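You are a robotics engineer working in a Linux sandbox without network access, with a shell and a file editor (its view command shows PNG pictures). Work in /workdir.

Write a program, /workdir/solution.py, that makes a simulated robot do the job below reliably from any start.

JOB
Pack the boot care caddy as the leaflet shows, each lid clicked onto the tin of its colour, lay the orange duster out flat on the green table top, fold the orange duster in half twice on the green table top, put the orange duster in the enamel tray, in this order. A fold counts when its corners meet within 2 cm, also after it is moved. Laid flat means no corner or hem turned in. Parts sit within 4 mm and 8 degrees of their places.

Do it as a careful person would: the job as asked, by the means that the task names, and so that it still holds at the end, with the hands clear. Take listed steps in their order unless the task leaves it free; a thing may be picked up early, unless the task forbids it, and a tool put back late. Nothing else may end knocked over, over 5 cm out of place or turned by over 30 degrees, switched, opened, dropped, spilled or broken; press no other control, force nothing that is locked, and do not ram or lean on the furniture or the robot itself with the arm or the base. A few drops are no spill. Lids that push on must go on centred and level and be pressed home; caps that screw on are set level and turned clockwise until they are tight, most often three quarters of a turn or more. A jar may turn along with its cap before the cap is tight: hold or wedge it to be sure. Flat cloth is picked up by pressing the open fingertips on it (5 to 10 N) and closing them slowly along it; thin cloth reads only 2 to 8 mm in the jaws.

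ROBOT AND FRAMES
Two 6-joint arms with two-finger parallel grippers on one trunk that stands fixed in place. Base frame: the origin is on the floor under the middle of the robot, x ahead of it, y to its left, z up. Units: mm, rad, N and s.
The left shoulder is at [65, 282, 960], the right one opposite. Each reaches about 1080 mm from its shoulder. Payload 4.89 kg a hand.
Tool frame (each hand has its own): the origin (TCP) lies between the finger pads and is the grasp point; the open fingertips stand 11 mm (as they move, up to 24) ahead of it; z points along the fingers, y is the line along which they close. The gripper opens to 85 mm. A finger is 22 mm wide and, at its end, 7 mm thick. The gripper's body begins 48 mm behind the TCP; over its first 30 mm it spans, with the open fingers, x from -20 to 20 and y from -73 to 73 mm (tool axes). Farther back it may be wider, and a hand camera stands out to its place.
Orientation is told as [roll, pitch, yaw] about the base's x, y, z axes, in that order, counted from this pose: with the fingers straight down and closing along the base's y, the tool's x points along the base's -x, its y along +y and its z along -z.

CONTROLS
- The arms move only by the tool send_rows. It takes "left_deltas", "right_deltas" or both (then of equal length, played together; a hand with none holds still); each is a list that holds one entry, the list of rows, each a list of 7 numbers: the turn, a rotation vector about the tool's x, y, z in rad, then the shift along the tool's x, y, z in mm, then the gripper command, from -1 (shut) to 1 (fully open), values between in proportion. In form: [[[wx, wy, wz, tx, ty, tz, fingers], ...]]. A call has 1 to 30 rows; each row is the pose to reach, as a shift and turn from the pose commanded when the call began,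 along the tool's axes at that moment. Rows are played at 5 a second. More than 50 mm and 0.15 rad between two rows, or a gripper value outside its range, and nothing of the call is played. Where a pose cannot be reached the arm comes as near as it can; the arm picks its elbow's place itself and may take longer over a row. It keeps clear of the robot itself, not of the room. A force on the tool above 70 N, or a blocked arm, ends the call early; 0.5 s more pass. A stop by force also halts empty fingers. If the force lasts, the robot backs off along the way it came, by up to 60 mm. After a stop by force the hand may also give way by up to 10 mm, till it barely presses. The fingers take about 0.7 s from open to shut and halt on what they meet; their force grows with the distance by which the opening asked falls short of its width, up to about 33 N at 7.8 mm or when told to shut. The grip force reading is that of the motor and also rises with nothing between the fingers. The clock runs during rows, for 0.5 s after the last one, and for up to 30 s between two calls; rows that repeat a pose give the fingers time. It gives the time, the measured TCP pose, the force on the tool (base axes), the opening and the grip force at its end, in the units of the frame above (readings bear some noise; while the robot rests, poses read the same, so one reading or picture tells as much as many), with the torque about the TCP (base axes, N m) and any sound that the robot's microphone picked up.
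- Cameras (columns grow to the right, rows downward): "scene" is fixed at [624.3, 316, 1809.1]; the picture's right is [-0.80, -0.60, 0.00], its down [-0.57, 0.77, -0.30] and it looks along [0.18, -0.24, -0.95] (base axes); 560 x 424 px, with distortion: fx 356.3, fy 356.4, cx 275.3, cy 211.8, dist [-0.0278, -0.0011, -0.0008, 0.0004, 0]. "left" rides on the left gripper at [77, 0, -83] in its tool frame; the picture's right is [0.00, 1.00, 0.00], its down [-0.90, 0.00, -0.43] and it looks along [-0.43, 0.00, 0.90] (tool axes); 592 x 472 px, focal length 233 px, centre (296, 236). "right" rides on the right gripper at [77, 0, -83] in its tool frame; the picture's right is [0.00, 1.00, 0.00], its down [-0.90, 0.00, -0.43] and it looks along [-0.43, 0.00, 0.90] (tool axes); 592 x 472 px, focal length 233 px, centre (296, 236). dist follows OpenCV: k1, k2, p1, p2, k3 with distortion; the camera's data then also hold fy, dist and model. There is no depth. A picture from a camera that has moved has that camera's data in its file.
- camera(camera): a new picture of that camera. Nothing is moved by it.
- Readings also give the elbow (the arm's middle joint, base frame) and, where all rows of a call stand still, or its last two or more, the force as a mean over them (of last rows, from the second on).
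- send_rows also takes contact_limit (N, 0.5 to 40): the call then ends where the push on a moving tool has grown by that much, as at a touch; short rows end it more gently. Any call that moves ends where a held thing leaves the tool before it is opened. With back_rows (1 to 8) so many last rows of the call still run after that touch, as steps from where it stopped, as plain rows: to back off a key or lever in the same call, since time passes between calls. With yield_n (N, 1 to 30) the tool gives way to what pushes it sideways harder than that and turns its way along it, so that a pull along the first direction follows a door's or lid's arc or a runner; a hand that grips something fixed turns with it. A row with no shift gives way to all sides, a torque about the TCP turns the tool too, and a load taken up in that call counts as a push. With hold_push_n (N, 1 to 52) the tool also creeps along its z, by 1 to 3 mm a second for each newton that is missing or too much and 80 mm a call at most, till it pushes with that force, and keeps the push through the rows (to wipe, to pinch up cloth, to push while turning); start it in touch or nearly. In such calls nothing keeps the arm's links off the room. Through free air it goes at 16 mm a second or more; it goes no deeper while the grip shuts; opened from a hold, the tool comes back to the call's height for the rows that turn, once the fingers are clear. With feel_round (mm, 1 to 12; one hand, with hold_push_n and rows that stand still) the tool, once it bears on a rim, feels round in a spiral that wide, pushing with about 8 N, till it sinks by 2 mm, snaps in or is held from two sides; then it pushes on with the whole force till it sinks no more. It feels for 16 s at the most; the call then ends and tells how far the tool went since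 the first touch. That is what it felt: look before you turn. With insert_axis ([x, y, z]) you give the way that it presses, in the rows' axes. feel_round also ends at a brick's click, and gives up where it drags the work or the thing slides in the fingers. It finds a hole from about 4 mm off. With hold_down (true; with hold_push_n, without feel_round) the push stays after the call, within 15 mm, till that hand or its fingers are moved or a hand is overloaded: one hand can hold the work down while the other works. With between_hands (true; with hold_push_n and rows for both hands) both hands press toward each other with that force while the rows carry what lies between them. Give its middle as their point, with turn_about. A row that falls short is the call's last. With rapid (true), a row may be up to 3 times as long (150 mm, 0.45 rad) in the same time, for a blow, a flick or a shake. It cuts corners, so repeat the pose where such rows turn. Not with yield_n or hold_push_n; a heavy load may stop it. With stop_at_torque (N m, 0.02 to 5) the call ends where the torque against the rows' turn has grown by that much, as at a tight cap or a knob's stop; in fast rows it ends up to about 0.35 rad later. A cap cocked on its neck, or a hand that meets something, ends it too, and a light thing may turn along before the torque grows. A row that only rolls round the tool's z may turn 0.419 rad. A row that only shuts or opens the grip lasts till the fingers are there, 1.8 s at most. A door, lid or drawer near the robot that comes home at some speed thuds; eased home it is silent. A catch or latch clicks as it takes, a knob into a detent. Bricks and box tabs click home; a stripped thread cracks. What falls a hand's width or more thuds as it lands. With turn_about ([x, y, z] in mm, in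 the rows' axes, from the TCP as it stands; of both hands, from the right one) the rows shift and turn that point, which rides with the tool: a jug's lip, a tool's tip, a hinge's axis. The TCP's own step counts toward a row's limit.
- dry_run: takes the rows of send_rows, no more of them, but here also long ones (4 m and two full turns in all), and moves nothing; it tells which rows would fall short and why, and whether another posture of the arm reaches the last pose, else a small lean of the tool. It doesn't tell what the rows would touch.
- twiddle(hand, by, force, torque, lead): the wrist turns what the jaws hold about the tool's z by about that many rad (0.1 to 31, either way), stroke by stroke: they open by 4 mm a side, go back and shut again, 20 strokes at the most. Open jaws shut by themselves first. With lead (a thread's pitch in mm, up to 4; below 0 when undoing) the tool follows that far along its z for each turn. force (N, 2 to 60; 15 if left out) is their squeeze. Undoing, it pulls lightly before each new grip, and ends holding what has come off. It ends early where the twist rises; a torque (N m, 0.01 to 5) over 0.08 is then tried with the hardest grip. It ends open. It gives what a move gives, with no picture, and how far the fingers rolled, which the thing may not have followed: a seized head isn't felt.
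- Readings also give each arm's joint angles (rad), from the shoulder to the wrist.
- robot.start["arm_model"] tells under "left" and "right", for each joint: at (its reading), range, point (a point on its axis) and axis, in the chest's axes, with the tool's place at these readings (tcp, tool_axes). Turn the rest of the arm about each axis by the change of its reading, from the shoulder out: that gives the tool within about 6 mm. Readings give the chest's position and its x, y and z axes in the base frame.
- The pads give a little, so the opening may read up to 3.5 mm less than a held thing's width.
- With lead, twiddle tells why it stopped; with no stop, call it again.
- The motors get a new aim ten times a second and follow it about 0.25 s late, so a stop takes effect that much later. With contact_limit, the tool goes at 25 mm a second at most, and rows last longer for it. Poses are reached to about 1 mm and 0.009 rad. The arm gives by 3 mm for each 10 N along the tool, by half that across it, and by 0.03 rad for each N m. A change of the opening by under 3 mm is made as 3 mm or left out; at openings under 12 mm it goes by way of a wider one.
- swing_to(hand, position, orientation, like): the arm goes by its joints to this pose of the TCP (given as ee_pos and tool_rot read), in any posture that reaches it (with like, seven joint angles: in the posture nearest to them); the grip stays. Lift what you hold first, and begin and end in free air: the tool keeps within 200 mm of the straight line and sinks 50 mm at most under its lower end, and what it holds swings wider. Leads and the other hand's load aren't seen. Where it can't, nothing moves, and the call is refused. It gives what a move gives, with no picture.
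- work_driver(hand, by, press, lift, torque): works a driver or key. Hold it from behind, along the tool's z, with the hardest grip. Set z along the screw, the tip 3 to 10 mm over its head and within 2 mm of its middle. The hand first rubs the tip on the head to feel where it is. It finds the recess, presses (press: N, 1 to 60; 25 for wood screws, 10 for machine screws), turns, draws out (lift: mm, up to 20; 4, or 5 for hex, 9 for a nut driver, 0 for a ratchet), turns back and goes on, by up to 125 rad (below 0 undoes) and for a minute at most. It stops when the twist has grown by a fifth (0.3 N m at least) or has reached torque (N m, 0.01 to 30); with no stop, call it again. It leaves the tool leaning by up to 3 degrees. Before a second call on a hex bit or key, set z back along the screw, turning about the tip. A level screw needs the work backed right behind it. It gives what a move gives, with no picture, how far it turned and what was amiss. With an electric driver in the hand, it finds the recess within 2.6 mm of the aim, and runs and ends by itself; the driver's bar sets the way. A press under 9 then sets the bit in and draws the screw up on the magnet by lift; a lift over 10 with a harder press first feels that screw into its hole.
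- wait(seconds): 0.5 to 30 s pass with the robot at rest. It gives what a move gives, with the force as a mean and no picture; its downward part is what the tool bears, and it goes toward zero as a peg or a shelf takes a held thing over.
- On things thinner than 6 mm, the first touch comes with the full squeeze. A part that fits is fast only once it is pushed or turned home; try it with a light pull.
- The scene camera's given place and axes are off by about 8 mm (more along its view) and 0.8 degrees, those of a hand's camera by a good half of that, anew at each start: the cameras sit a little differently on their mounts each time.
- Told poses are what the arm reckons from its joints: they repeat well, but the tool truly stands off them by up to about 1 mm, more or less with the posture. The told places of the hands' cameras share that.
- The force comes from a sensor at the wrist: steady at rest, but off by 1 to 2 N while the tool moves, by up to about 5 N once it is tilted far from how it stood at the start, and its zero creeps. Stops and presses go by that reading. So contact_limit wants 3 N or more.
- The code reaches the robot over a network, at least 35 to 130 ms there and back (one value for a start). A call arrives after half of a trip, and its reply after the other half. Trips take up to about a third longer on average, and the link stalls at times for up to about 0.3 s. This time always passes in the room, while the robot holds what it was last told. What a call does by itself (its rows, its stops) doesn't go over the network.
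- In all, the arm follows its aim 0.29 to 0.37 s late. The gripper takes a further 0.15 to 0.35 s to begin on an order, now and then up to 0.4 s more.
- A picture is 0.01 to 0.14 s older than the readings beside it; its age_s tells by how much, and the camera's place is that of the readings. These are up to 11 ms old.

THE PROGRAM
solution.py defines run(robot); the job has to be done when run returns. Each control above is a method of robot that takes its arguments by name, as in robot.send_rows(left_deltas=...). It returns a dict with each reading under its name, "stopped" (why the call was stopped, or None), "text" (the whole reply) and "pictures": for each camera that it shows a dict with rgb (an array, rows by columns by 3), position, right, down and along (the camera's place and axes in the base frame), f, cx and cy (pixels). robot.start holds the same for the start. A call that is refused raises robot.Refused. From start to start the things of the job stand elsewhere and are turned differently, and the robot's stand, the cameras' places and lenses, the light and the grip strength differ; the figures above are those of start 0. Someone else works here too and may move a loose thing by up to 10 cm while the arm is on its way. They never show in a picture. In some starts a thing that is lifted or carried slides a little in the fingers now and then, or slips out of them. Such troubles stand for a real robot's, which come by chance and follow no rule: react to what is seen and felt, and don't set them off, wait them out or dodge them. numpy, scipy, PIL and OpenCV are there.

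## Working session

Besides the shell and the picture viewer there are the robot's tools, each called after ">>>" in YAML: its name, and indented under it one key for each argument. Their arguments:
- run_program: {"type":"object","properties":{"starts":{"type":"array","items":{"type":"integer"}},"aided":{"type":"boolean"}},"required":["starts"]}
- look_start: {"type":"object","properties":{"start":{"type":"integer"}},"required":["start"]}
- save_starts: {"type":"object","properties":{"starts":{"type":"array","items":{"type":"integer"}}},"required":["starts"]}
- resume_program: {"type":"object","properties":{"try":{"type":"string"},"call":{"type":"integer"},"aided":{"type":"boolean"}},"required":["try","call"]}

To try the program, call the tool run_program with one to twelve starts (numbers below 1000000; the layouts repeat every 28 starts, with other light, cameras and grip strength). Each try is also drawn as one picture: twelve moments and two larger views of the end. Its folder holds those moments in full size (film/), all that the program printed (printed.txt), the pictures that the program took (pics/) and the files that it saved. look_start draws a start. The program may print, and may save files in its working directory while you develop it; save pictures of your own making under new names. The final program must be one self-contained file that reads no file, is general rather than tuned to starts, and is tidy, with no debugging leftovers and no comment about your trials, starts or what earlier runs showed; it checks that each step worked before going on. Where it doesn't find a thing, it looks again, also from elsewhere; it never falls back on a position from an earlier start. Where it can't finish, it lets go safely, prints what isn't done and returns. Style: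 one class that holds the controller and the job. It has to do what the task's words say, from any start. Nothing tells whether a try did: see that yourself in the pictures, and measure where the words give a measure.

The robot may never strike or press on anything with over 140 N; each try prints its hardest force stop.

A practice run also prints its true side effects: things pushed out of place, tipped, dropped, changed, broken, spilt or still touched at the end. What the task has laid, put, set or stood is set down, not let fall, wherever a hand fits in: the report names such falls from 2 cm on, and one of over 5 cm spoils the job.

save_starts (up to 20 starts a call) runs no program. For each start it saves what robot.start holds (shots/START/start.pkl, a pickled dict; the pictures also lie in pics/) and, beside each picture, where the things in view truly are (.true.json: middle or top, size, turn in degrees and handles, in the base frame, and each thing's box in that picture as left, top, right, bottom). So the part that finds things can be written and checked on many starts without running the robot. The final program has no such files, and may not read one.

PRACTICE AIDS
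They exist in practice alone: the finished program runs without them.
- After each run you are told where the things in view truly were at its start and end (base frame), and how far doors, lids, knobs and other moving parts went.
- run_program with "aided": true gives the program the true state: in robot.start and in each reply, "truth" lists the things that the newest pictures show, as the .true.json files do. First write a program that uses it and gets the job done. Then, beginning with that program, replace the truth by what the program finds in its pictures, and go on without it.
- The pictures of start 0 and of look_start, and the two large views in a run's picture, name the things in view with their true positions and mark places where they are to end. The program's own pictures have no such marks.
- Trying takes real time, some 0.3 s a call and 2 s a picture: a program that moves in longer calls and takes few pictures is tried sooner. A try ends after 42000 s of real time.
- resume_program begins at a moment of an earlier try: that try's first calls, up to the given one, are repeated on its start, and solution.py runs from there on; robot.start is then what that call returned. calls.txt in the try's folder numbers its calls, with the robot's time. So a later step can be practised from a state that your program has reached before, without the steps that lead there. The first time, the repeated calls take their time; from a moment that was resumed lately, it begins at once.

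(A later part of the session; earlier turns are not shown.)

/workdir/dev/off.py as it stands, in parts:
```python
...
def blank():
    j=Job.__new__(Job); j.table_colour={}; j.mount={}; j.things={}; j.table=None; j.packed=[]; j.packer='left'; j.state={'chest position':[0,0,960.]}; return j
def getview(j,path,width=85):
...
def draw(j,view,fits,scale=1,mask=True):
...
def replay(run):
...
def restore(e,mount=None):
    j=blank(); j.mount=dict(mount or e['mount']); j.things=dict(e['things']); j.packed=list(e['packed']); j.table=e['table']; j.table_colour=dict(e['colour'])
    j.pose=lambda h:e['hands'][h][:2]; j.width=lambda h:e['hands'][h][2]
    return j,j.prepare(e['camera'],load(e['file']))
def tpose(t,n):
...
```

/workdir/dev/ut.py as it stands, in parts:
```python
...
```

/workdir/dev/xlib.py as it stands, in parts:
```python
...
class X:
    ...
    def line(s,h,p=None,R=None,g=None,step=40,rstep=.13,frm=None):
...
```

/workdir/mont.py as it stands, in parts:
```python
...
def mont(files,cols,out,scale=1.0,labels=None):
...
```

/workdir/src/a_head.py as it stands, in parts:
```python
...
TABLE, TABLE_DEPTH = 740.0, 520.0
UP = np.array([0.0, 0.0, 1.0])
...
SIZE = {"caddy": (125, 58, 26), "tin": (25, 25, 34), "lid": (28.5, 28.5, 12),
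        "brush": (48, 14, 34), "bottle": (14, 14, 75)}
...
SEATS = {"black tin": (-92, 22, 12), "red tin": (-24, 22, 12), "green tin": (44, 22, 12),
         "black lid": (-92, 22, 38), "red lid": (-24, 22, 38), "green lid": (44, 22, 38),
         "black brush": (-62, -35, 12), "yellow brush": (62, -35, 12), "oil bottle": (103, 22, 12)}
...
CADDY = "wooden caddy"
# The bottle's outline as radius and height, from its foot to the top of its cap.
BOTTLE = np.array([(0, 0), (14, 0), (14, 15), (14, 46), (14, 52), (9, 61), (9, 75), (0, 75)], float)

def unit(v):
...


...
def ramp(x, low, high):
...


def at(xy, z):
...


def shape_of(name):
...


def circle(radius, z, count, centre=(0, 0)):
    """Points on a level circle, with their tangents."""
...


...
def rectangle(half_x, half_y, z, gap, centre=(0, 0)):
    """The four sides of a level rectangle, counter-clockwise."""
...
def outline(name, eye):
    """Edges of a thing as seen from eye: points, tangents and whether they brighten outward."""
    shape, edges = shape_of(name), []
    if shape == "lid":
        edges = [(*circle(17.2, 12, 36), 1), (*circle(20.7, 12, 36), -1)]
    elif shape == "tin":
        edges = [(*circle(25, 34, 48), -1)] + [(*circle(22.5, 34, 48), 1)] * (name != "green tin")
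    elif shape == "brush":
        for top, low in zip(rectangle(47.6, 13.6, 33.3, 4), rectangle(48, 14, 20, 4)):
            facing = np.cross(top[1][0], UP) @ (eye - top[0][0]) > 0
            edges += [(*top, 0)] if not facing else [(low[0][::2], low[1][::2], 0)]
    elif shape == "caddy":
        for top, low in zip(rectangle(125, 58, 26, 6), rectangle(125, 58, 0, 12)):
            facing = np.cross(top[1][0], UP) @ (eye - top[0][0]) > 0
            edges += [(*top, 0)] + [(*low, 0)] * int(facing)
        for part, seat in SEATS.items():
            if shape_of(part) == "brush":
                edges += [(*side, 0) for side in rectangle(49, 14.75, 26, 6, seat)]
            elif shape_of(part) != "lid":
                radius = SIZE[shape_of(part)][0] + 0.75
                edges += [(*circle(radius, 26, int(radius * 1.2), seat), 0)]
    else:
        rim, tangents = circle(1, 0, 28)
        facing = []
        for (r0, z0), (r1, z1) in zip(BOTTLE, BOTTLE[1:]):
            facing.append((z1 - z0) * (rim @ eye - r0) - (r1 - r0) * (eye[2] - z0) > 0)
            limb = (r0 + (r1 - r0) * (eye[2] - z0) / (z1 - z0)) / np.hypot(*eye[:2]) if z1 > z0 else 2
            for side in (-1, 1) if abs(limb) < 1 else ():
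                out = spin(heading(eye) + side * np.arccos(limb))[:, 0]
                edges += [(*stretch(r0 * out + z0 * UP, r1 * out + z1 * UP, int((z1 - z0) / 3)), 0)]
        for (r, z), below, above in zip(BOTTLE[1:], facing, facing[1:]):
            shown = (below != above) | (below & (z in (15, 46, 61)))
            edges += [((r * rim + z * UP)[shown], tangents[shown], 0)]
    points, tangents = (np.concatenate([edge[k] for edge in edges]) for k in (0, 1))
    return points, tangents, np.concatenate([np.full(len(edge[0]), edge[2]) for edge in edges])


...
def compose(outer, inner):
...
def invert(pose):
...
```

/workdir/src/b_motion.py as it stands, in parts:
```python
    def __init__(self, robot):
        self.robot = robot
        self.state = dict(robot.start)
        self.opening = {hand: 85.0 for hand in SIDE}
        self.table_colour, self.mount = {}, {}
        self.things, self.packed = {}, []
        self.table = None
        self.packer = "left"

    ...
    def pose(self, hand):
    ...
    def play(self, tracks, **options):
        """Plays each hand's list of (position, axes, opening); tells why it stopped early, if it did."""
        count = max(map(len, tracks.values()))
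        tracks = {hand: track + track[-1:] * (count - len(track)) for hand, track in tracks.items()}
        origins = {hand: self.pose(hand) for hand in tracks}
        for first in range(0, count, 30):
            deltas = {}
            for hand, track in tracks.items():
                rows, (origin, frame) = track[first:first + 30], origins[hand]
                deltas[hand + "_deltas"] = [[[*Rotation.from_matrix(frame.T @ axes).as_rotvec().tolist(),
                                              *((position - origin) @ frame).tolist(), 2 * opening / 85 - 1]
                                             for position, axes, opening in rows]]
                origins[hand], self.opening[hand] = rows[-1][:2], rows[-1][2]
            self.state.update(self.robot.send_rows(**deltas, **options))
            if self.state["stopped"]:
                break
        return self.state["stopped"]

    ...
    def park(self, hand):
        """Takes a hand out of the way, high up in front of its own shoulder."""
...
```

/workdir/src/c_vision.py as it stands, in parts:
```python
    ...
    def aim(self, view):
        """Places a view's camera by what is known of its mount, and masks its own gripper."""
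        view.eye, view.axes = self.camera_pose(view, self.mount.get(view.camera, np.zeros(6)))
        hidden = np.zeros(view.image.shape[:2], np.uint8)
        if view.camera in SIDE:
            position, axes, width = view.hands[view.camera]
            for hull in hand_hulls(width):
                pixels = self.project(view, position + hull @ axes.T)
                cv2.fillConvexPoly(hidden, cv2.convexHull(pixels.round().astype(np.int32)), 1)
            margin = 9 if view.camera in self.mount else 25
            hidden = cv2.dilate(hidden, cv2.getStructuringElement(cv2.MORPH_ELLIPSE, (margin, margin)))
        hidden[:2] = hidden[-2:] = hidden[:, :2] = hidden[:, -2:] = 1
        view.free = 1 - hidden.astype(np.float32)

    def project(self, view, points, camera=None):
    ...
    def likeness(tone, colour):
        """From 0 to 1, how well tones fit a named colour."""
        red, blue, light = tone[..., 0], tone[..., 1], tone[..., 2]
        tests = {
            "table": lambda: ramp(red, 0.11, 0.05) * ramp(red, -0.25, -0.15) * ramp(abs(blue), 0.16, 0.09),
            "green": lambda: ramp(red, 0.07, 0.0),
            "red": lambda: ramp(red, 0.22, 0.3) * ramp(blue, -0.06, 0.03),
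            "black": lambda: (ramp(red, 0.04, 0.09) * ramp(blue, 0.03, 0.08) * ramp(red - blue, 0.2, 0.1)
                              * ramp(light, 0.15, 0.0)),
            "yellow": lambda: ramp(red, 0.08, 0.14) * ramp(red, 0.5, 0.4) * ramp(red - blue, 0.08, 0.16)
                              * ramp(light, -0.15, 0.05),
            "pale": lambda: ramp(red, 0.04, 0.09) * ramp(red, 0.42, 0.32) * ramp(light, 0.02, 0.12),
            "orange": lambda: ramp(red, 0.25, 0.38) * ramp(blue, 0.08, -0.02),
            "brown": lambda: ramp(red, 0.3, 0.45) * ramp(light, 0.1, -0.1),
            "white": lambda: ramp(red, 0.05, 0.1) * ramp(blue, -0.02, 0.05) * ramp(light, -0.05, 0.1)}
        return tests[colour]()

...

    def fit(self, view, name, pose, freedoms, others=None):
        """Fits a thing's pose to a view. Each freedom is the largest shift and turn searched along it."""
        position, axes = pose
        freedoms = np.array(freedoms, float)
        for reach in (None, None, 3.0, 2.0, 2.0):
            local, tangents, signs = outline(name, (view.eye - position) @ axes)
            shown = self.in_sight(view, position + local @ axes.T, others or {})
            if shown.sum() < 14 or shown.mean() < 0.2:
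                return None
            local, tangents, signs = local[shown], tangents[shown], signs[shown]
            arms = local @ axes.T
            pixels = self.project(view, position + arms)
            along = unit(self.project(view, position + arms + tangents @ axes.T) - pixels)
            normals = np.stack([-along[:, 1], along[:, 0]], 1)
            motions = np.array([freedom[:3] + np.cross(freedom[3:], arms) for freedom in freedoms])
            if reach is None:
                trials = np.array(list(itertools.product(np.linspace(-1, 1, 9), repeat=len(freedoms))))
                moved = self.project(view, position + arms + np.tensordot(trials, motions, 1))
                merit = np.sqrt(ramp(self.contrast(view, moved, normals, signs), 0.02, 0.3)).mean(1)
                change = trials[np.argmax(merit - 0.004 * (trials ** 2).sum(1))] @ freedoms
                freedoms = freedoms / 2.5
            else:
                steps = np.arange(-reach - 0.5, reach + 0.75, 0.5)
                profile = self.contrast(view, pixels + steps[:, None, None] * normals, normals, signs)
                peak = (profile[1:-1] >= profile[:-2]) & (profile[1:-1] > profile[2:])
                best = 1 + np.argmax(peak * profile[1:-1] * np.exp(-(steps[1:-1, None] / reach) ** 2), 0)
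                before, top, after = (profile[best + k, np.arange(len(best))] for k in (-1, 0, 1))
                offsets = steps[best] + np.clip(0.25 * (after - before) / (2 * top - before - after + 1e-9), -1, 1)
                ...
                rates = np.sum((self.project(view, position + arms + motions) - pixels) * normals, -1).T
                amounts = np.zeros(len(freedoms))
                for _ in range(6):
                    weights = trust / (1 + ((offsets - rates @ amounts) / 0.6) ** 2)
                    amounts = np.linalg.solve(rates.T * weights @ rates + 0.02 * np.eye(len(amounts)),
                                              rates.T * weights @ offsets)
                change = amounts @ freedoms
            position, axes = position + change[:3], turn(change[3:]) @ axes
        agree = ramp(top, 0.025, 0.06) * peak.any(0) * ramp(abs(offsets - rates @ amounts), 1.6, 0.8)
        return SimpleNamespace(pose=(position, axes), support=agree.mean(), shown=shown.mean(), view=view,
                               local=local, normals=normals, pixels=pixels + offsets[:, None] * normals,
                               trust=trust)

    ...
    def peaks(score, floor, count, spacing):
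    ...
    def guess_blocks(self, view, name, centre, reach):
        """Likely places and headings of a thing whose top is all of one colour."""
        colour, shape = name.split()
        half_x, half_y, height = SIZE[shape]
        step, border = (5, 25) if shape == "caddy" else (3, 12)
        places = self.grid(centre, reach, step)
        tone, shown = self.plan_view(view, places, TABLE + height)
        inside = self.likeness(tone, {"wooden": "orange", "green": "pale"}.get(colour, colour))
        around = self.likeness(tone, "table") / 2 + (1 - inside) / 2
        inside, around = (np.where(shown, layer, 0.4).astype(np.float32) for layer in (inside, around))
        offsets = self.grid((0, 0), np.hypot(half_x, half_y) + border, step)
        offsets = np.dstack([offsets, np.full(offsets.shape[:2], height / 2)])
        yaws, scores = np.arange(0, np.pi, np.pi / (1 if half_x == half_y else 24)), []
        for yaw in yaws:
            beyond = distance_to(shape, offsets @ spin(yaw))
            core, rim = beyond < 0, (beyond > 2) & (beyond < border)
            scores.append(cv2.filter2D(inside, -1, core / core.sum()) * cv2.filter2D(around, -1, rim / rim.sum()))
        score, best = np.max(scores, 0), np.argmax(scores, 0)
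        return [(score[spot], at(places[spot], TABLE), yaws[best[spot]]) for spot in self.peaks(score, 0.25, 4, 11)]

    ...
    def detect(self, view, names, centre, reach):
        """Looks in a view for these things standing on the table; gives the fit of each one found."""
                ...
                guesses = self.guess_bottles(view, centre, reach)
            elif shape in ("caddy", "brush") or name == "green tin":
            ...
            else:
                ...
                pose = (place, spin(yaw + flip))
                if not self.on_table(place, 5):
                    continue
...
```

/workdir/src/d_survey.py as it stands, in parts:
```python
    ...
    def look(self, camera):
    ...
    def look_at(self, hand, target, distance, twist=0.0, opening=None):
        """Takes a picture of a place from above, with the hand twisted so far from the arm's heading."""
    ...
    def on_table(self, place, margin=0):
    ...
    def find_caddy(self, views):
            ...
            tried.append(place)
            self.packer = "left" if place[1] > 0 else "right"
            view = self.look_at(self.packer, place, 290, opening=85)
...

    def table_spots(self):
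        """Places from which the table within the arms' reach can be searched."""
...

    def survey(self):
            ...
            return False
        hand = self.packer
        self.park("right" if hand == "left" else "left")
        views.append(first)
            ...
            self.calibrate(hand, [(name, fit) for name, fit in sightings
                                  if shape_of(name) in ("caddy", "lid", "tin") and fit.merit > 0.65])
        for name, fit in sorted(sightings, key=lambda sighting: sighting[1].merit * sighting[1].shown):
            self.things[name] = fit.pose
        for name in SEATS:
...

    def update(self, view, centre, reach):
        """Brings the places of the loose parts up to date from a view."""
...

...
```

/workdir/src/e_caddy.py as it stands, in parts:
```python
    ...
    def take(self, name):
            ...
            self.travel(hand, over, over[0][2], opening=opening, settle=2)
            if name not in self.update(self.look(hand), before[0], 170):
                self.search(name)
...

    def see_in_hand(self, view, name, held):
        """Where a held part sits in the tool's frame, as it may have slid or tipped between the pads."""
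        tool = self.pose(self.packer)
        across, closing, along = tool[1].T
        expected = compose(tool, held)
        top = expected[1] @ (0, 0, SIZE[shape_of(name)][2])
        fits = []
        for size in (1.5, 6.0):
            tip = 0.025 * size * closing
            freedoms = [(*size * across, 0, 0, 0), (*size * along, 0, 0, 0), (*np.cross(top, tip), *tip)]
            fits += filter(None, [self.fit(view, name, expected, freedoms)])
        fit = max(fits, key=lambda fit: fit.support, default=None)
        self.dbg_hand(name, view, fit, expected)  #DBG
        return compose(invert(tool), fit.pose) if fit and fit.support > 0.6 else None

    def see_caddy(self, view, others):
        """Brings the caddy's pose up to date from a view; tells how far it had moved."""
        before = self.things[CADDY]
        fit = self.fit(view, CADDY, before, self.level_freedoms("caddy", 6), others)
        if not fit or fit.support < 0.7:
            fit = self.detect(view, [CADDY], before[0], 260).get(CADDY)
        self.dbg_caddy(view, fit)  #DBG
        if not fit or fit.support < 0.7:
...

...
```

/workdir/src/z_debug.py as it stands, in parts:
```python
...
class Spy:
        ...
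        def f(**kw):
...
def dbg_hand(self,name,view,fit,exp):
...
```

View /workdir/v/a.png

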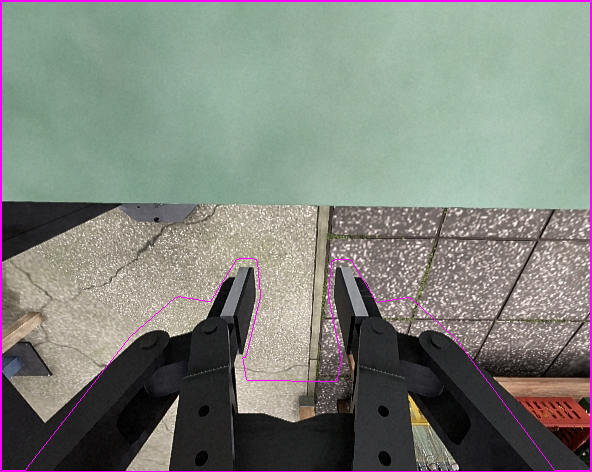

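```bash
cd /workdir; for d in runs/007_*; do echo $d $(stat -c %y $d/pics/000_left.png $d/film.png $d/log.pkl | cut -c12-19); done; python3 - <<'EOF'
p='src/a_head.py'; s=open(p).read()
s=s.replace("circle(17.2, 12, 36), 1), (*circle(20.7","circle(16.75, 12, 36), 1), (*circle(20.3")
s=s.replace("circle(25, 34, 48), -1)] + [(*circle(22.5","circle(24.6, 34, 48), -1)] + [(*circle(22.15")
s=s.replace("rectangle(49, 14.75, 26, 6, seat)","rectangle(48.8, 14.85, 26, 6, seat)").replace("[0] + 0.75","[0] * 1.012 + 0.35")
s=s.replace("rectangle(125, 58, 26, 6)","rectangle(125.2, 58.2, 26, 6)")
s=s.replace("(14, 15), (14, 46), (14, 52), (9, 61), (9, 75)","(14, 14.5), (14, 44), (13.8, 51), (8.8, 63), (8.8, 74)").replace("(0, 75)], float)","(0, 74)], float)")
s=s.replace("(below & (z in (15, 46, 61)))","(below & (z in BOTTLE[[2, 3, 5], 1]))")
s=s.replace("zip(rectangle(47.6, 13.6, 33.3, 4), rectangle(48, 14, 20, 4))","zip(rectangle(47.5, 13.7, 33.3, 4), rectangle(47.7, 14, 20, 4))")
s=s.replace("""            edges += [(*top, 0)] if not facing else [(low[0][::2], low[1][::2], 0)]
""","""            side = top if not facing else (low[0][::2], low[1][::2])
            edges += [(*side, 0)] * (3 if side[1][0, 1] else 1)
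""")
open(p,'w').write(s)
p='src/c_vision.py'; s=open(p).read()
s=s.replace('''    def fit(self, view, name, pose, freedoms, others=None):
        """Fits a thing's pose to a view. Each freedom is the largest shift and turn searched along it."""
        position, axes = pose
        freedoms = np.array(freedoms, float)
''','''    def fit(self, view, name, pose, freedoms, others=None, slight=()):
        """Fits a thing's pose to a view. A freedom is a shift and turn, searched that far either way;
        the slight ones are only refined."""
        position, axes = pose
        searched, freedoms = len(freedoms), np.array([*freedoms, *slight], float)
''')
s=s.replace("if shown.sum() < 14 or shown.mean() < 0.2:","if shown.sum() < (35 if name == CADDY else 14):")
s=s.replace("repeat=len(freedoms))))","repeat=searched)))").replace("np.tensordot(trials, motions, 1)","np.tensordot(trials, motions[:searched], 1)")
s=s.replace("(trials ** 2).sum(1))] @ freedoms","(trials ** 2).sum(1))] @ freedoms[:searched]")
s=s.replace('''        agree = ramp(top, 0.025, 0.06) * peak.any(0) * ramp(abs(offsets - rates @ amounts), 1.6, 0.8)
''','''        errors = abs(offsets - rates @ amounts)
        agree = ramp(top, 0.025, 0.06) * peak.any(0) * ramp(errors, 1.6, 0.8)
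''').replace("                               trust=trust)","                               trust=trust, error=np.mean(np.minimum(errors, 2) * trust + 1 - trust))")
s=s.replace("""* ramp(red - blue, 0.08, 0.16)
                              * ramp(light, -0.15, 0.05),""","""* ramp(light, -0.15, 0.0)
                              * ramp(red - blue + 0.5 * light, 0.2, 0.28) * ramp(red - blue, 0.06, 0.12),""")
s=s.replace("if not self.on_table(place, 5):","if not self.on_table(place, -10):")
s=s.replace("            margin = 9 if view.camera in self.mount else 25\n","            margin = 9 if view.camera in self.calibrated else 25\n")
s=s.replace("inside, around = (np.where(shown, layer, 0.4).astype(np.float32) for layer in (inside, around))","inside, around = (np.where(shown, layer, 0.35).astype(np.float32) for layer in (inside, around))")
s=s.replace("self.peaks(score, 0.25, 4, 11)","self.peaks(score, 0.28, 4, 11)")
open(p,'w').write(s)
p='src/b_motion.py'; s=open(p).read()
s=s.replace("        self.table_colour, self.mount = {}, {}\n","        self.table_colour, self.mount, self.calibrated = {}, {}, set()\n        self.heard = []\n")
s=s.replace('''            if self.state["stopped"]:
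                break''','''            self.heard += [line for line in self.state["text"].splitlines() if line.startswith("heard")]
            if self.state["stopped"]:
                break''')
open(p,'w').write(s)
p='src/d_survey.py'; s=open(p).read()
a=s.index("            self.packer = \"left\" if place[1] > 0"); b=s.index("    def table_spots")
s=s[:a]+'''            hand = "left" if place[1] > 0 else "right"
            view = self.look_at(hand, place, 290, opening=85)
            fits = []
            for depth in (0, -7, 7, -14, 14, -21, 21):
                self.mount[hand] = np.array([0, 0, depth, 0, 0, 0], float)
                self.aim(view)
                fits += [(fit, self.mount[hand]) for fit in self.detect(view, [CADDY], place, 300).values()]
                if fits and fits[-1][0].merit > 0.9:
                    break
            fit, self.mount[hand] = max(fits, key=lambda pair: pair[0].merit, default=(None, np.zeros(6)))
            self.aim(view)
            if fit and fit.merit > 0.68:
                self.things[CADDY] = fit.pose
                return view
        return None

'''+s[b:]
s=s.replace('''        hand = self.packer
        self.park(''','''        hand = self.packer = "left" if self.things[CADDY][0][1] > 0 else "right"
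        self.park(''')
s=s.replace('''fit.merit > 0.65])
''','''fit.merit > 0.65])
            self.calibrated.add(hand)
''')
a=s.index("    def update(")
s=s[:a]+'''    def update(self, view, centre, reach, wanted):
        """Brings the places of the loose parts up to date from a view; tells whether it shows the wanted one."""
        found = self.detect(view, [name for name in SEATS if name not in self.packed], centre, reach)
        for name, fit in found.items():
            if fit.shown > 0.7 if name == wanted else fit.shown > 0.9 and fit.merit > 0.75:
                self.things[name] = fit.pose
        return wanted in found and found[wanted].shown > 0.7

    def search(self, name):
        """Looks over the table for a part, beginning where it or the caddy was last seen."""
        last = self.things.pop(name, self.things[CADDY])[0]
        spots = sorted(self.table_spots(), key=lambda spot: np.linalg.norm(spot - last))
        for spot in [at(last, TABLE)] + spots[:8]:
            if self.update(self.look_at(self.packer, spot, 270, opening=85), spot, 300, name):
                return True
        return False

'''
open(p,'w').write(s)
p='src/e_caddy.py'; s=open(p).read()
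a=s.index("    def see_in_hand"); b=s.index("    def see_caddy")
s=s[:a]+'''    def see_in_hand(self, view, name, held):
        """Where a held part sits in the tool's frame, as it may have slid or tipped between the pads."""
        tool = self.pose(self.packer)
        expected = compose(tool, held)
        lengthwise, closing, upright = expected[1].T

        def shift(direction, size):
            return (*size * direction, 0, 0, 0)

        def tip(size):
            return (*np.cross(upright * SIZE[shape_of(name)][2], size * closing), *size * closing)

        firm = self.fit(view, name, expected, [shift(lengthwise, 2.5), tip(0.04)], slight=[shift(closing, 2)])
        loose = [self.fit(view, name, expected, [shift(lengthwise, size), shift(upright, size), tip(0.03 * size)],
                          slight=[shift(closing, 2)]) for size in (3, 7, 14)]
        fit = min(filter(None, loose), key=lambda fit: fit.error, default=None)
        self.dbg_hand(name, view, firm, fit, expected)  #DBG
        if firm and (fit is None or firm.error < fit.error + 0.15):
            fit = firm
        return compose(invert(tool), fit.pose) if fit and fit.support > 0.6 else None

'''+s[b:]
s=s.replace('''            if name not in self.update(self.look(hand), before[0], 170):''','''            if not self.update(self.look(hand), before[0], 170, name):''')
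open(p,'w').write(s)
p='dev/off.py'; s=open(p).read()
s=s.replace("j.table=None;","j.table=None; j.calibrated=set(); j.dbg_hand=lambda *a:None; j.dbg_caddy=lambda *a:None;").replace("j.things=dict(e['things']);","j.things=dict(e['things']); j.calibrated=set(j.mount);")
open(p,'w').write(s)
EOF
cat > dev/t6.py <<'EOF'
from off import *
for run in sys.argv[1:]:
    R=replay(run); print(run)
    for c,e in R.items():
        if e['camera']!='left' or 'left' not in e['mount']: continue
        j,v=restore(e); tool=j.pose('left')
        for n in SEATS:
            t=e['truth'].get(n)
            if t and t['call']==c and t['centre'][2]>800 and n not in e['packed']:
                sh=shape_of(n); ax=tool[1][:,1]; up=unit(UP-ax*(UP@ax)); A=np.array([np.cross(ax,up),ax,up]).T
                p=(np.array(t['centre'])-up*SIZE[sh][2]/2,A)
                def show(name,view,firm,fit,exp):
                    print(f'  {c} {n:13}',t['tilt'],*[f'| e {f.error:.2f} s {f.support:.2f} {(f.pose[0]-exp[0])@A} {np.degrees(Rotation.from_matrix(f.pose[1]@A.T).as_rotvec()@ax):4.1f}' if f else None for f in(firm,fit)],end='')
                j.dbg_hand=show; h=j.see_in_hand(v,n,compose(invert(tool),p))
                j.dbg_caddy=lambda v,f:print(' | caddy',f and (f'{f.support:.2f} {len(f.local)}',(f.pose[0]-tpose(e['truth'][CADDY],CADDY)[0])[:2]@A[:2,:2]))
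                j.see_caddy(v,{**{k:x for k,x in j.things.items() if k!=CADDY},n:p})
EOF
python3 dev/t6.py 007_start0 007_start6 007_start16 007_start26 007_start27; python3 dev/t5.py 2>&1 | grep "^('bottle\|^('lid"
```

```text
runs/007_start0 00:00:00 00:00:00 02:16:02
runs/007_start16 00:00:00 00:00:00 02:17:04
runs/007_start26 00:00:00 00:00:00 02:15:46
runs/007_start27 00:00:00 00:00:00 02:15:28
runs/007_start5 00:00:00 00:00:00 02:09:15
runs/007_start6 00:00:00 00:00:00 02:15:02
007_start0
  16 black tin     1 | e 0.49 s 0.89 [ 0.06 -0.69  0.  ]  0.2 | e 0.49 s 0.88 [-0.73 -0.69  0.56]  0.6 | caddy ('0.94 261', array([ 0.46, -0.64]))
  28 red tin       3 | e 0.52 s 0.95 [ 1.2  -0.56  0.  ] -3.7 | e 0.48 s 0.92 [-0.82 -0.46  1.37] -2.4 | caddy ('0.94 261', array([ 0.54, -0.76]))
  40 green tin     0 | e 0.19 s 0.99 [-0.22 -1.36  0.  ] -1.0 | e 0.18 s 0.99 [ 0.21 -1.36 -0.3 ] -1.3 | caddy ('0.93 236', array([ 0.54, -0.9 ]))
  52 black lid     0 | e 0.20 s 1.00 [-0.7  -1.09  0.  ]  0.3 | e 0.18 s 1.00 [ 0.14 -1.13 -0.75] -0.4 | caddy ('1.00 132', array([-0.01, -0.99]))
  66 red lid       0 | e 0.24 s 1.00 [-0.47 -0.81 -0.  ]  0.8 | e 0.23 s 1.00 [ 0.19 -0.84 -0.61]  0.2 | caddy ('1.00 174', array([ 0.06, -1.  ]))
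  80 green lid     0 | e 0.23 s 1.00 [-0.24 -0.83 -0.  ]  0.0 | e 0.22 s 1.00 [ 0.1  -0.85 -0.31] -0.2 | caddy ('0.99 188', array([ 0.  , -0.85]))
  94 black brush   2 | e 0.30 s 0.98 [-1.17  0.08  0.  ]  1.0 | e 0.28 s 0.98 [-1.36  0.08  0.23]  1.2 | caddy ('1.00 70', array([-0.73, -0.73]))
  106 yellow brush  0 | e 0.31 s 0.91 [-1.44  0.17 -0.  ]  0.5 | e 0.27 s 0.93 [-1.42  0.16  0.07]  0.5 | caddy ('0.99 91', array([-0.61, -0.63]))
  118 oil bottle    1 | e 0.52 s 0.80 [ 1.14 -1.39  0.  ] -2.0 | e 0.51 s 0.80 [ 1.22 -1.41 -0.22] -1.8 | caddy ('0.86 144', array([ 0.15, -1.19]))
007_start6
  16 black tin     0 | e 0.45 s 0.86 [0.86 0.96 0.  ]  0.1 | e 0.46 s 0.86 [0.31 0.98 0.4 ]  0.4 | caddy ('0.98 229', array([0.51, 0.83]))
  28 red tin       1 | e 0.48 s 0.87 [ 0.87  0.33 -0.  ] -1.0 | e 0.46 s 0.88 [0.14 0.33 0.54] -0.5 | caddy ('0.98 189', array([0.52, 0.71]))
  40 green tin     1 | e 0.18 s 1.00 [ 1.42  0.46 -0.  ] -1.7 | e 0.16 s 1.00 [0.07 0.51 1.03] -0.8 | caddy ('0.98 171', array([0.69, 0.52]))
  52 black lid     0 | e 0.13 s 1.00 [0.69 0.3  0.  ]  0.4 | e 0.13 s 1.00 [ 1.    0.29 -0.29]  0.1 | caddy ('0.92 153', array([0.15, 0.51]))
  66 red lid       1 | e 0.17 s 1.00 [-0.06 -0.26 -0.  ]  1.0 | e 0.13 s 1.00 [ 0.5  -0.27 -0.59]  0.4 | caddy ('0.96 197', array([-0.13,  0.35]))
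  80 green lid     1 | e 0.21 s 1.00 [0.06 0.11 0.  ]  1.3 | e 0.12 s 1.00 [ 0.94  0.08 -0.93]  0.3 | caddy ('0.98 158', array([ 0.27, -0.22]))
  94 black brush   9 | e 0.36 s 0.93 [-0.25  0.7  -0.  ]  3.6 | e 0.39 s 0.93 [ 2.9  -0.12 -4.65] -3.4 | caddy None
  96 black brush   9 | e 0.48 s 0.80 [-1.43 -0.05 -0.  ] -1.1 | e 0.37 s 0.93 [ 1.66  0.49 -4.68] -1.4 | caddy None
  98 black brush   9 | e 0.58 s 0.77 [-0.97 -0.39 -0.  ] -2.7 | e 0.39 s 0.94 [ 2.63  0.07 -5.36] -2.8 | caddy None
  110 yellow brush  7 | e 0.21 s 1.00 [-0.04 -0.35 -0.  ]  1.6 | e 0.18 s 1.00 [-0.33 -0.34  0.37]  2.3 | caddy ('1.00 56', array([-0.02, -0.51]))
  112 yellow brush  8 | e 0.29 s 0.94 [0.37 0.49 0.  ] -0.7 | e 0.23 s 0.94 [ 0.54  0.49 -0.34] -1.0 | caddy ('1.00 55', array([-0.2 , -0.29]))
  114 yellow brush  8 | e 0.23 s 0.99 [ 0.48 -0.3  -0.  ] -1.6 | e 0.23 s 0.99 [ 0.48 -0.3  -0.01] -1.6 | caddy ('1.00 55', array([-0.38, -0.23]))
  126 oil bottle    0 | e 0.59 s 0.87 [ 1.24  0.23 -0.  ] -0.8 | e 0.58 s 0.86 [ 1.42  0.19 -0.81] -0.1 | caddy ('0.97 74', array([ 0.29, -0.54]))
007_start16
  25 black tin     0 | e 0.56 s 0.85 [0.31 0.91 0.  ] -0.7 | e 0.50 s 0.86 [-1.71  0.92  1.55]  0.6 | caddy ('0.92 206', array([-0.51,  0.92]))
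  37 red tin       0 | e 0.54 s 0.86 [1.06 0.42 0.  ] -0.8 | e 0.50 s 0.85 [-1.53  0.5   1.95]  1.0 | caddy ('0.90 228', array([-0.09,  1.03]))
  49 green tin     1 | e 0.24 s 0.93 [ 0.18  0.75 -0.  ] -1.4 | e 0.23 s 0.93 [-0.02  0.73  0.15] -1.3 | caddy ('0.99 176', array([-0.63,  0.93]))
  61 black lid     0 | e 0.16 s 1.00 [0.22 0.88 0.  ]  0.4 | e 0.14 s 1.00 [ 0.6   0.88 -0.38] -0.0 | caddy ('0.90 134', array([-0.71,  1.  ]))
  75 red lid       0 | e 0.17 s 1.00 [0.22 0.59 0.  ] -0.2 | e 0.17 s 1.00 [0.16 0.59 0.06] -0.1 | caddy ('0.90 193', array([-0.92,  1.39]))
  89 green lid     0 | e 0.20 s 1.00 [ 0.46  0.37 -0.  ] -0.5 | e 0.21 s 1.00 [0.21 0.37 0.24] -0.2 | caddy ('0.97 153', array([-0.58,  0.94]))
  103 black brush   0 | e 0.53 s 0.81 [-2.12 -0.06 -0.  ]  1.2 | e 0.29 s 0.97 [ 3.75  0.18 -4.09]  1.7 | caddy ('0.94 70', array([-0.9 ,  0.36]))
007_start26
  22 black tin     1 | e 0.63 s 0.87 [ 0.4   0.96 -0.  ] -0.9 | e 0.59 s 0.90 [-2.4   0.72  2.32]  3.1 | caddy ('0.96 207', array([-0.83,  0.63]))
  34 red tin       1 | e 0.65 s 0.85 [1.2  0.03 0.  ] -2.1 | e 0.54 s 0.86 [-2.37 -0.02  2.51]  1.2 | caddy ('0.94 174', array([-0.64,  0.97]))
  46 green tin     1 | e 0.19 s 1.00 [-1.04 -0.27 -0.  ]  2.3 | e 0.18 s 1.00 [-0.35 -0.27 -0.61]  1.4 | caddy ('0.99 124', array([-0.53,  0.95]))
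  58 black lid     0 | e 0.30 s 1.00 [ 1.05 -0.12  0.  ] -1.6 | e 0.11 s 1.00 [-0.44 -0.18  1.47] -0.1 | caddy ('0.83 109', array([-0.82,  1.19]))
  72 red lid       2 | e 0.27 s 1.00 [-0.06  0.16  0.  ] -2.4 | e 0.16 s 1.00 [-0.87  0.14  0.86] -1.5 | caddy ('0.83 135', array([-1.22,  1.3 ]))
  86 green lid     1 | e 0.29 s 1.00 [ 0.98  0.2  -0.  ] -0.7 | e 0.13 s 1.00 [-0.38  0.16  1.4 ]  0.6 | caddy ('0.95 146', array([-1.14,  1.13]))
  109 black brush   0 | e 0.41 s 0.93 [-0.81 -0.15  0.  ] -0.6 | e 0.25 s 0.96 [ 1.66  0.47 -2.79] -3.5 | caddy ('0.90 67', array([-0.96,  0.89]))
  121 yellow brush  0 | e 0.59 s 0.75 [-0.85  0.29 -0.  ] -2.3 | e 0.23 s 0.94 [-1.59  0.24  1.89]  1.4 | caddy ('0.88 89', array([-1.03,  0.84]))
  133 oil bottle    1 | e 0.67 s 0.71 [0.29 0.37 0.  ]  0.3 | e 0.56 s 0.75 [0.03 0.3  1.02] -0.5 | caddy ('0.95 57', array([-0.76,  1.1 ]))
  135 oil bottle    2 | e 0.60 s 0.77 [-0.63  0.67 -0.  ]  2.3 | e 0.50 s 0.79 [-0.86  0.59  0.93]  1.7 | caddy ('0.94 55', array([-0.74,  1.21]))
  137 oil bottle    2 | e 0.59 s 0.75 [-1.35  0.3  -0.  ]  2.1 | e 0.55 s 0.77 [-1.59  0.25  0.7 ]  1.7 | caddy ('0.91 57', array([-0.88,  1.1 ]))
007_start27
  16 black tin     0 | e 0.50 s 0.96 [ 0.41 -0.72  0.  ] -1.0 | e 0.49 s 0.94 [-1.26 -0.79  1.3 ]  0.2 | caddy ('1.00 245', array([ 0.2 , -0.73]))
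  28 red tin       0 | e 0.54 s 0.98 [ 1.08 -0.99 -0.  ] -2.1 | e 0.48 s 0.94 [-1.27 -0.96  1.76] -0.1 | caddy ('1.00 234', array([ 0.32, -0.67]))
  40 green tin     0 | e 0.13 s 1.00 [0.41 0.06 0.  ] -1.1 | e 0.12 s 1.00 [-0.11  0.04  0.4 ] -0.7 | caddy ('1.00 208', array([ 0.48, -0.37]))
  52 black lid     0 | e 0.17 s 1.00 [ 0.76 -0.3  -0.  ]  0.0 | e 0.17 s 1.00 [ 0.7  -0.3   0.05]  0.1 | caddy ('1.00 154', array([ 0.14, -0.61]))
  66 red lid       0 | e 0.20 s 1.00 [ 1.92 -0.36 -0.  ] -0.9 | e 0.17 s 1.00 [ 1.26 -0.34  0.7 ] -0.2 | caddy ('1.00 149', array([ 0.86, -0.56]))
  80 green lid     1 | e 0.19 s 1.00 [ 0.72 -0.5   0.  ]  1.0 | e 0.17 s 1.00 [ 0.95 -0.51 -0.25]  0.7 | caddy ('0.99 136', array([ 0.9 , -0.75]))
  94 black brush   0 | e 0.28 s 0.99 [-1.08  0.38  0.  ]  0.9 | e 0.20 s 0.96 [ 7.07 -0.38 -5.65]  2.8 | caddy ('0.98 68', array([-1.05, -0.03]))
  110 yellow brush  0 | e 0.38 s 0.88 [-0.24  0.44  0.  ] -1.5 | e 0.22 s 0.99 [-0.74  0.66  1.4 ]  1.2 | caddy ('1.00 51', array([1.17, 0.34]))
  112 yellow brush  2 | e 0.37 s 0.89 [-0.63  0.51  0.  ] -2.3 | e 0.29 s 0.92 [-1.39  0.61  0.86] -1.5 | caddy ('1.00 53', array([1.21, 0.17]))
  114 yellow brush  1 | e 0.23 s 1.00 [-0.51 -0.19  0.  ]  0.1 | e 0.19 s 1.00 [-0.95 -0.18  0.49]  0.4 | caddy ('0.98 54', array([1.21, 0.09]))
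  126 oil bottle    1 | e 0.55 s 0.80 [ 2.68  0.72 -0.  ] -1.2 | e 0.47 s 0.78 [ 3.73  0.7  -1.53] -0.4 | caddy ('1.00 56', array([1.73, 0.03]))
('bottle', 'limb', 2) 95 [-0.68 -0.32  0.02]
('bottle', 'limb', 3) 213 [-0.35  0.11  0.29]
('bottle', 'limb', 4) 48 [-0.34 -0.2  -0.09]
('bottle', 'limb', 5) 63 [-0.07  0.18  0.48]
('bottle', 'limb', 6) 65 [-0.12 -0.02  0.09]
('bottle', 'ring', np.float64(0.0)) 45 [0.72 0.9  1.28]
('bottle', 'ring', np.float64(14.5)) 59 [0.82 0.99 1.11]
('bottle', 'ring', np.float64(44.0)) 84 [-0.12  0.01  0.27]
('bottle', 'ring', np.float64(51.0)) 37 [-0.97 -0.2   0.32]
('bottle', 'ring', np.float64(63.0)) 127 [-0.96 -0.63  0.28]
('bottle', 'ring', np.float64(74.0)) 141 [-0.73 -0.45 -0.19]
('lid', np.float64(16.7), 'far') 26 [-0.17 -0.11 -0.02]
('lid', np.float64(16.7), 'near') 11 [-0.14 -0.02  0.05]
('lid', np.float64(16.8), 'far') 756 [-0.14 -0.04  0.05]
('lid', np.float64(16.8), 'near') 539 [-0.09 -0.02  0.04]
('lid', np.float64(20.3), 'far') 808 [-0.14 -0.04  0.07]
('lid', np.float64(20.3), 'near') 523 [-0.14 -0.05  0.05]
```

```bash
cd /workdir; cat > dev/t4.py <<'EOF'
from off import *
ims=[];L=[]
for run,c,n in [('007_start16',103,'black brush'),('007_start26',109,'black brush'),('007_start27',94,'black brush'),('007_start26',121,'yellow brush'),('007_start27',110,'yellow brush'),('007_start0',106,'yellow brush')]:
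    e=replay(run)[c]; j,v=restore(e); p=tpose(e['truth'][n],n)
    im=draw(j,v,{},4,False)
    for z,hx,hy,col in((34,48,14,(255,255,0)),(20,48,14,(0,0,255)),(0,48,14,(0,255,0))):
        for side in rectangle(hx,hy,z,3):
            for q in (j.project(v,p[0]+side[0]@p[1].T)+.5)*4-.5: cv2.circle(im,tuple(np.round(q).astype(int)),1,col,-1)
    ims.append(im[660:1500,1030:1330]); L.append(run[4:])
mont(ims,6,'v/a.png',1,L)
EOF
python3 dev/t4.py
```

```text
(no output)
```

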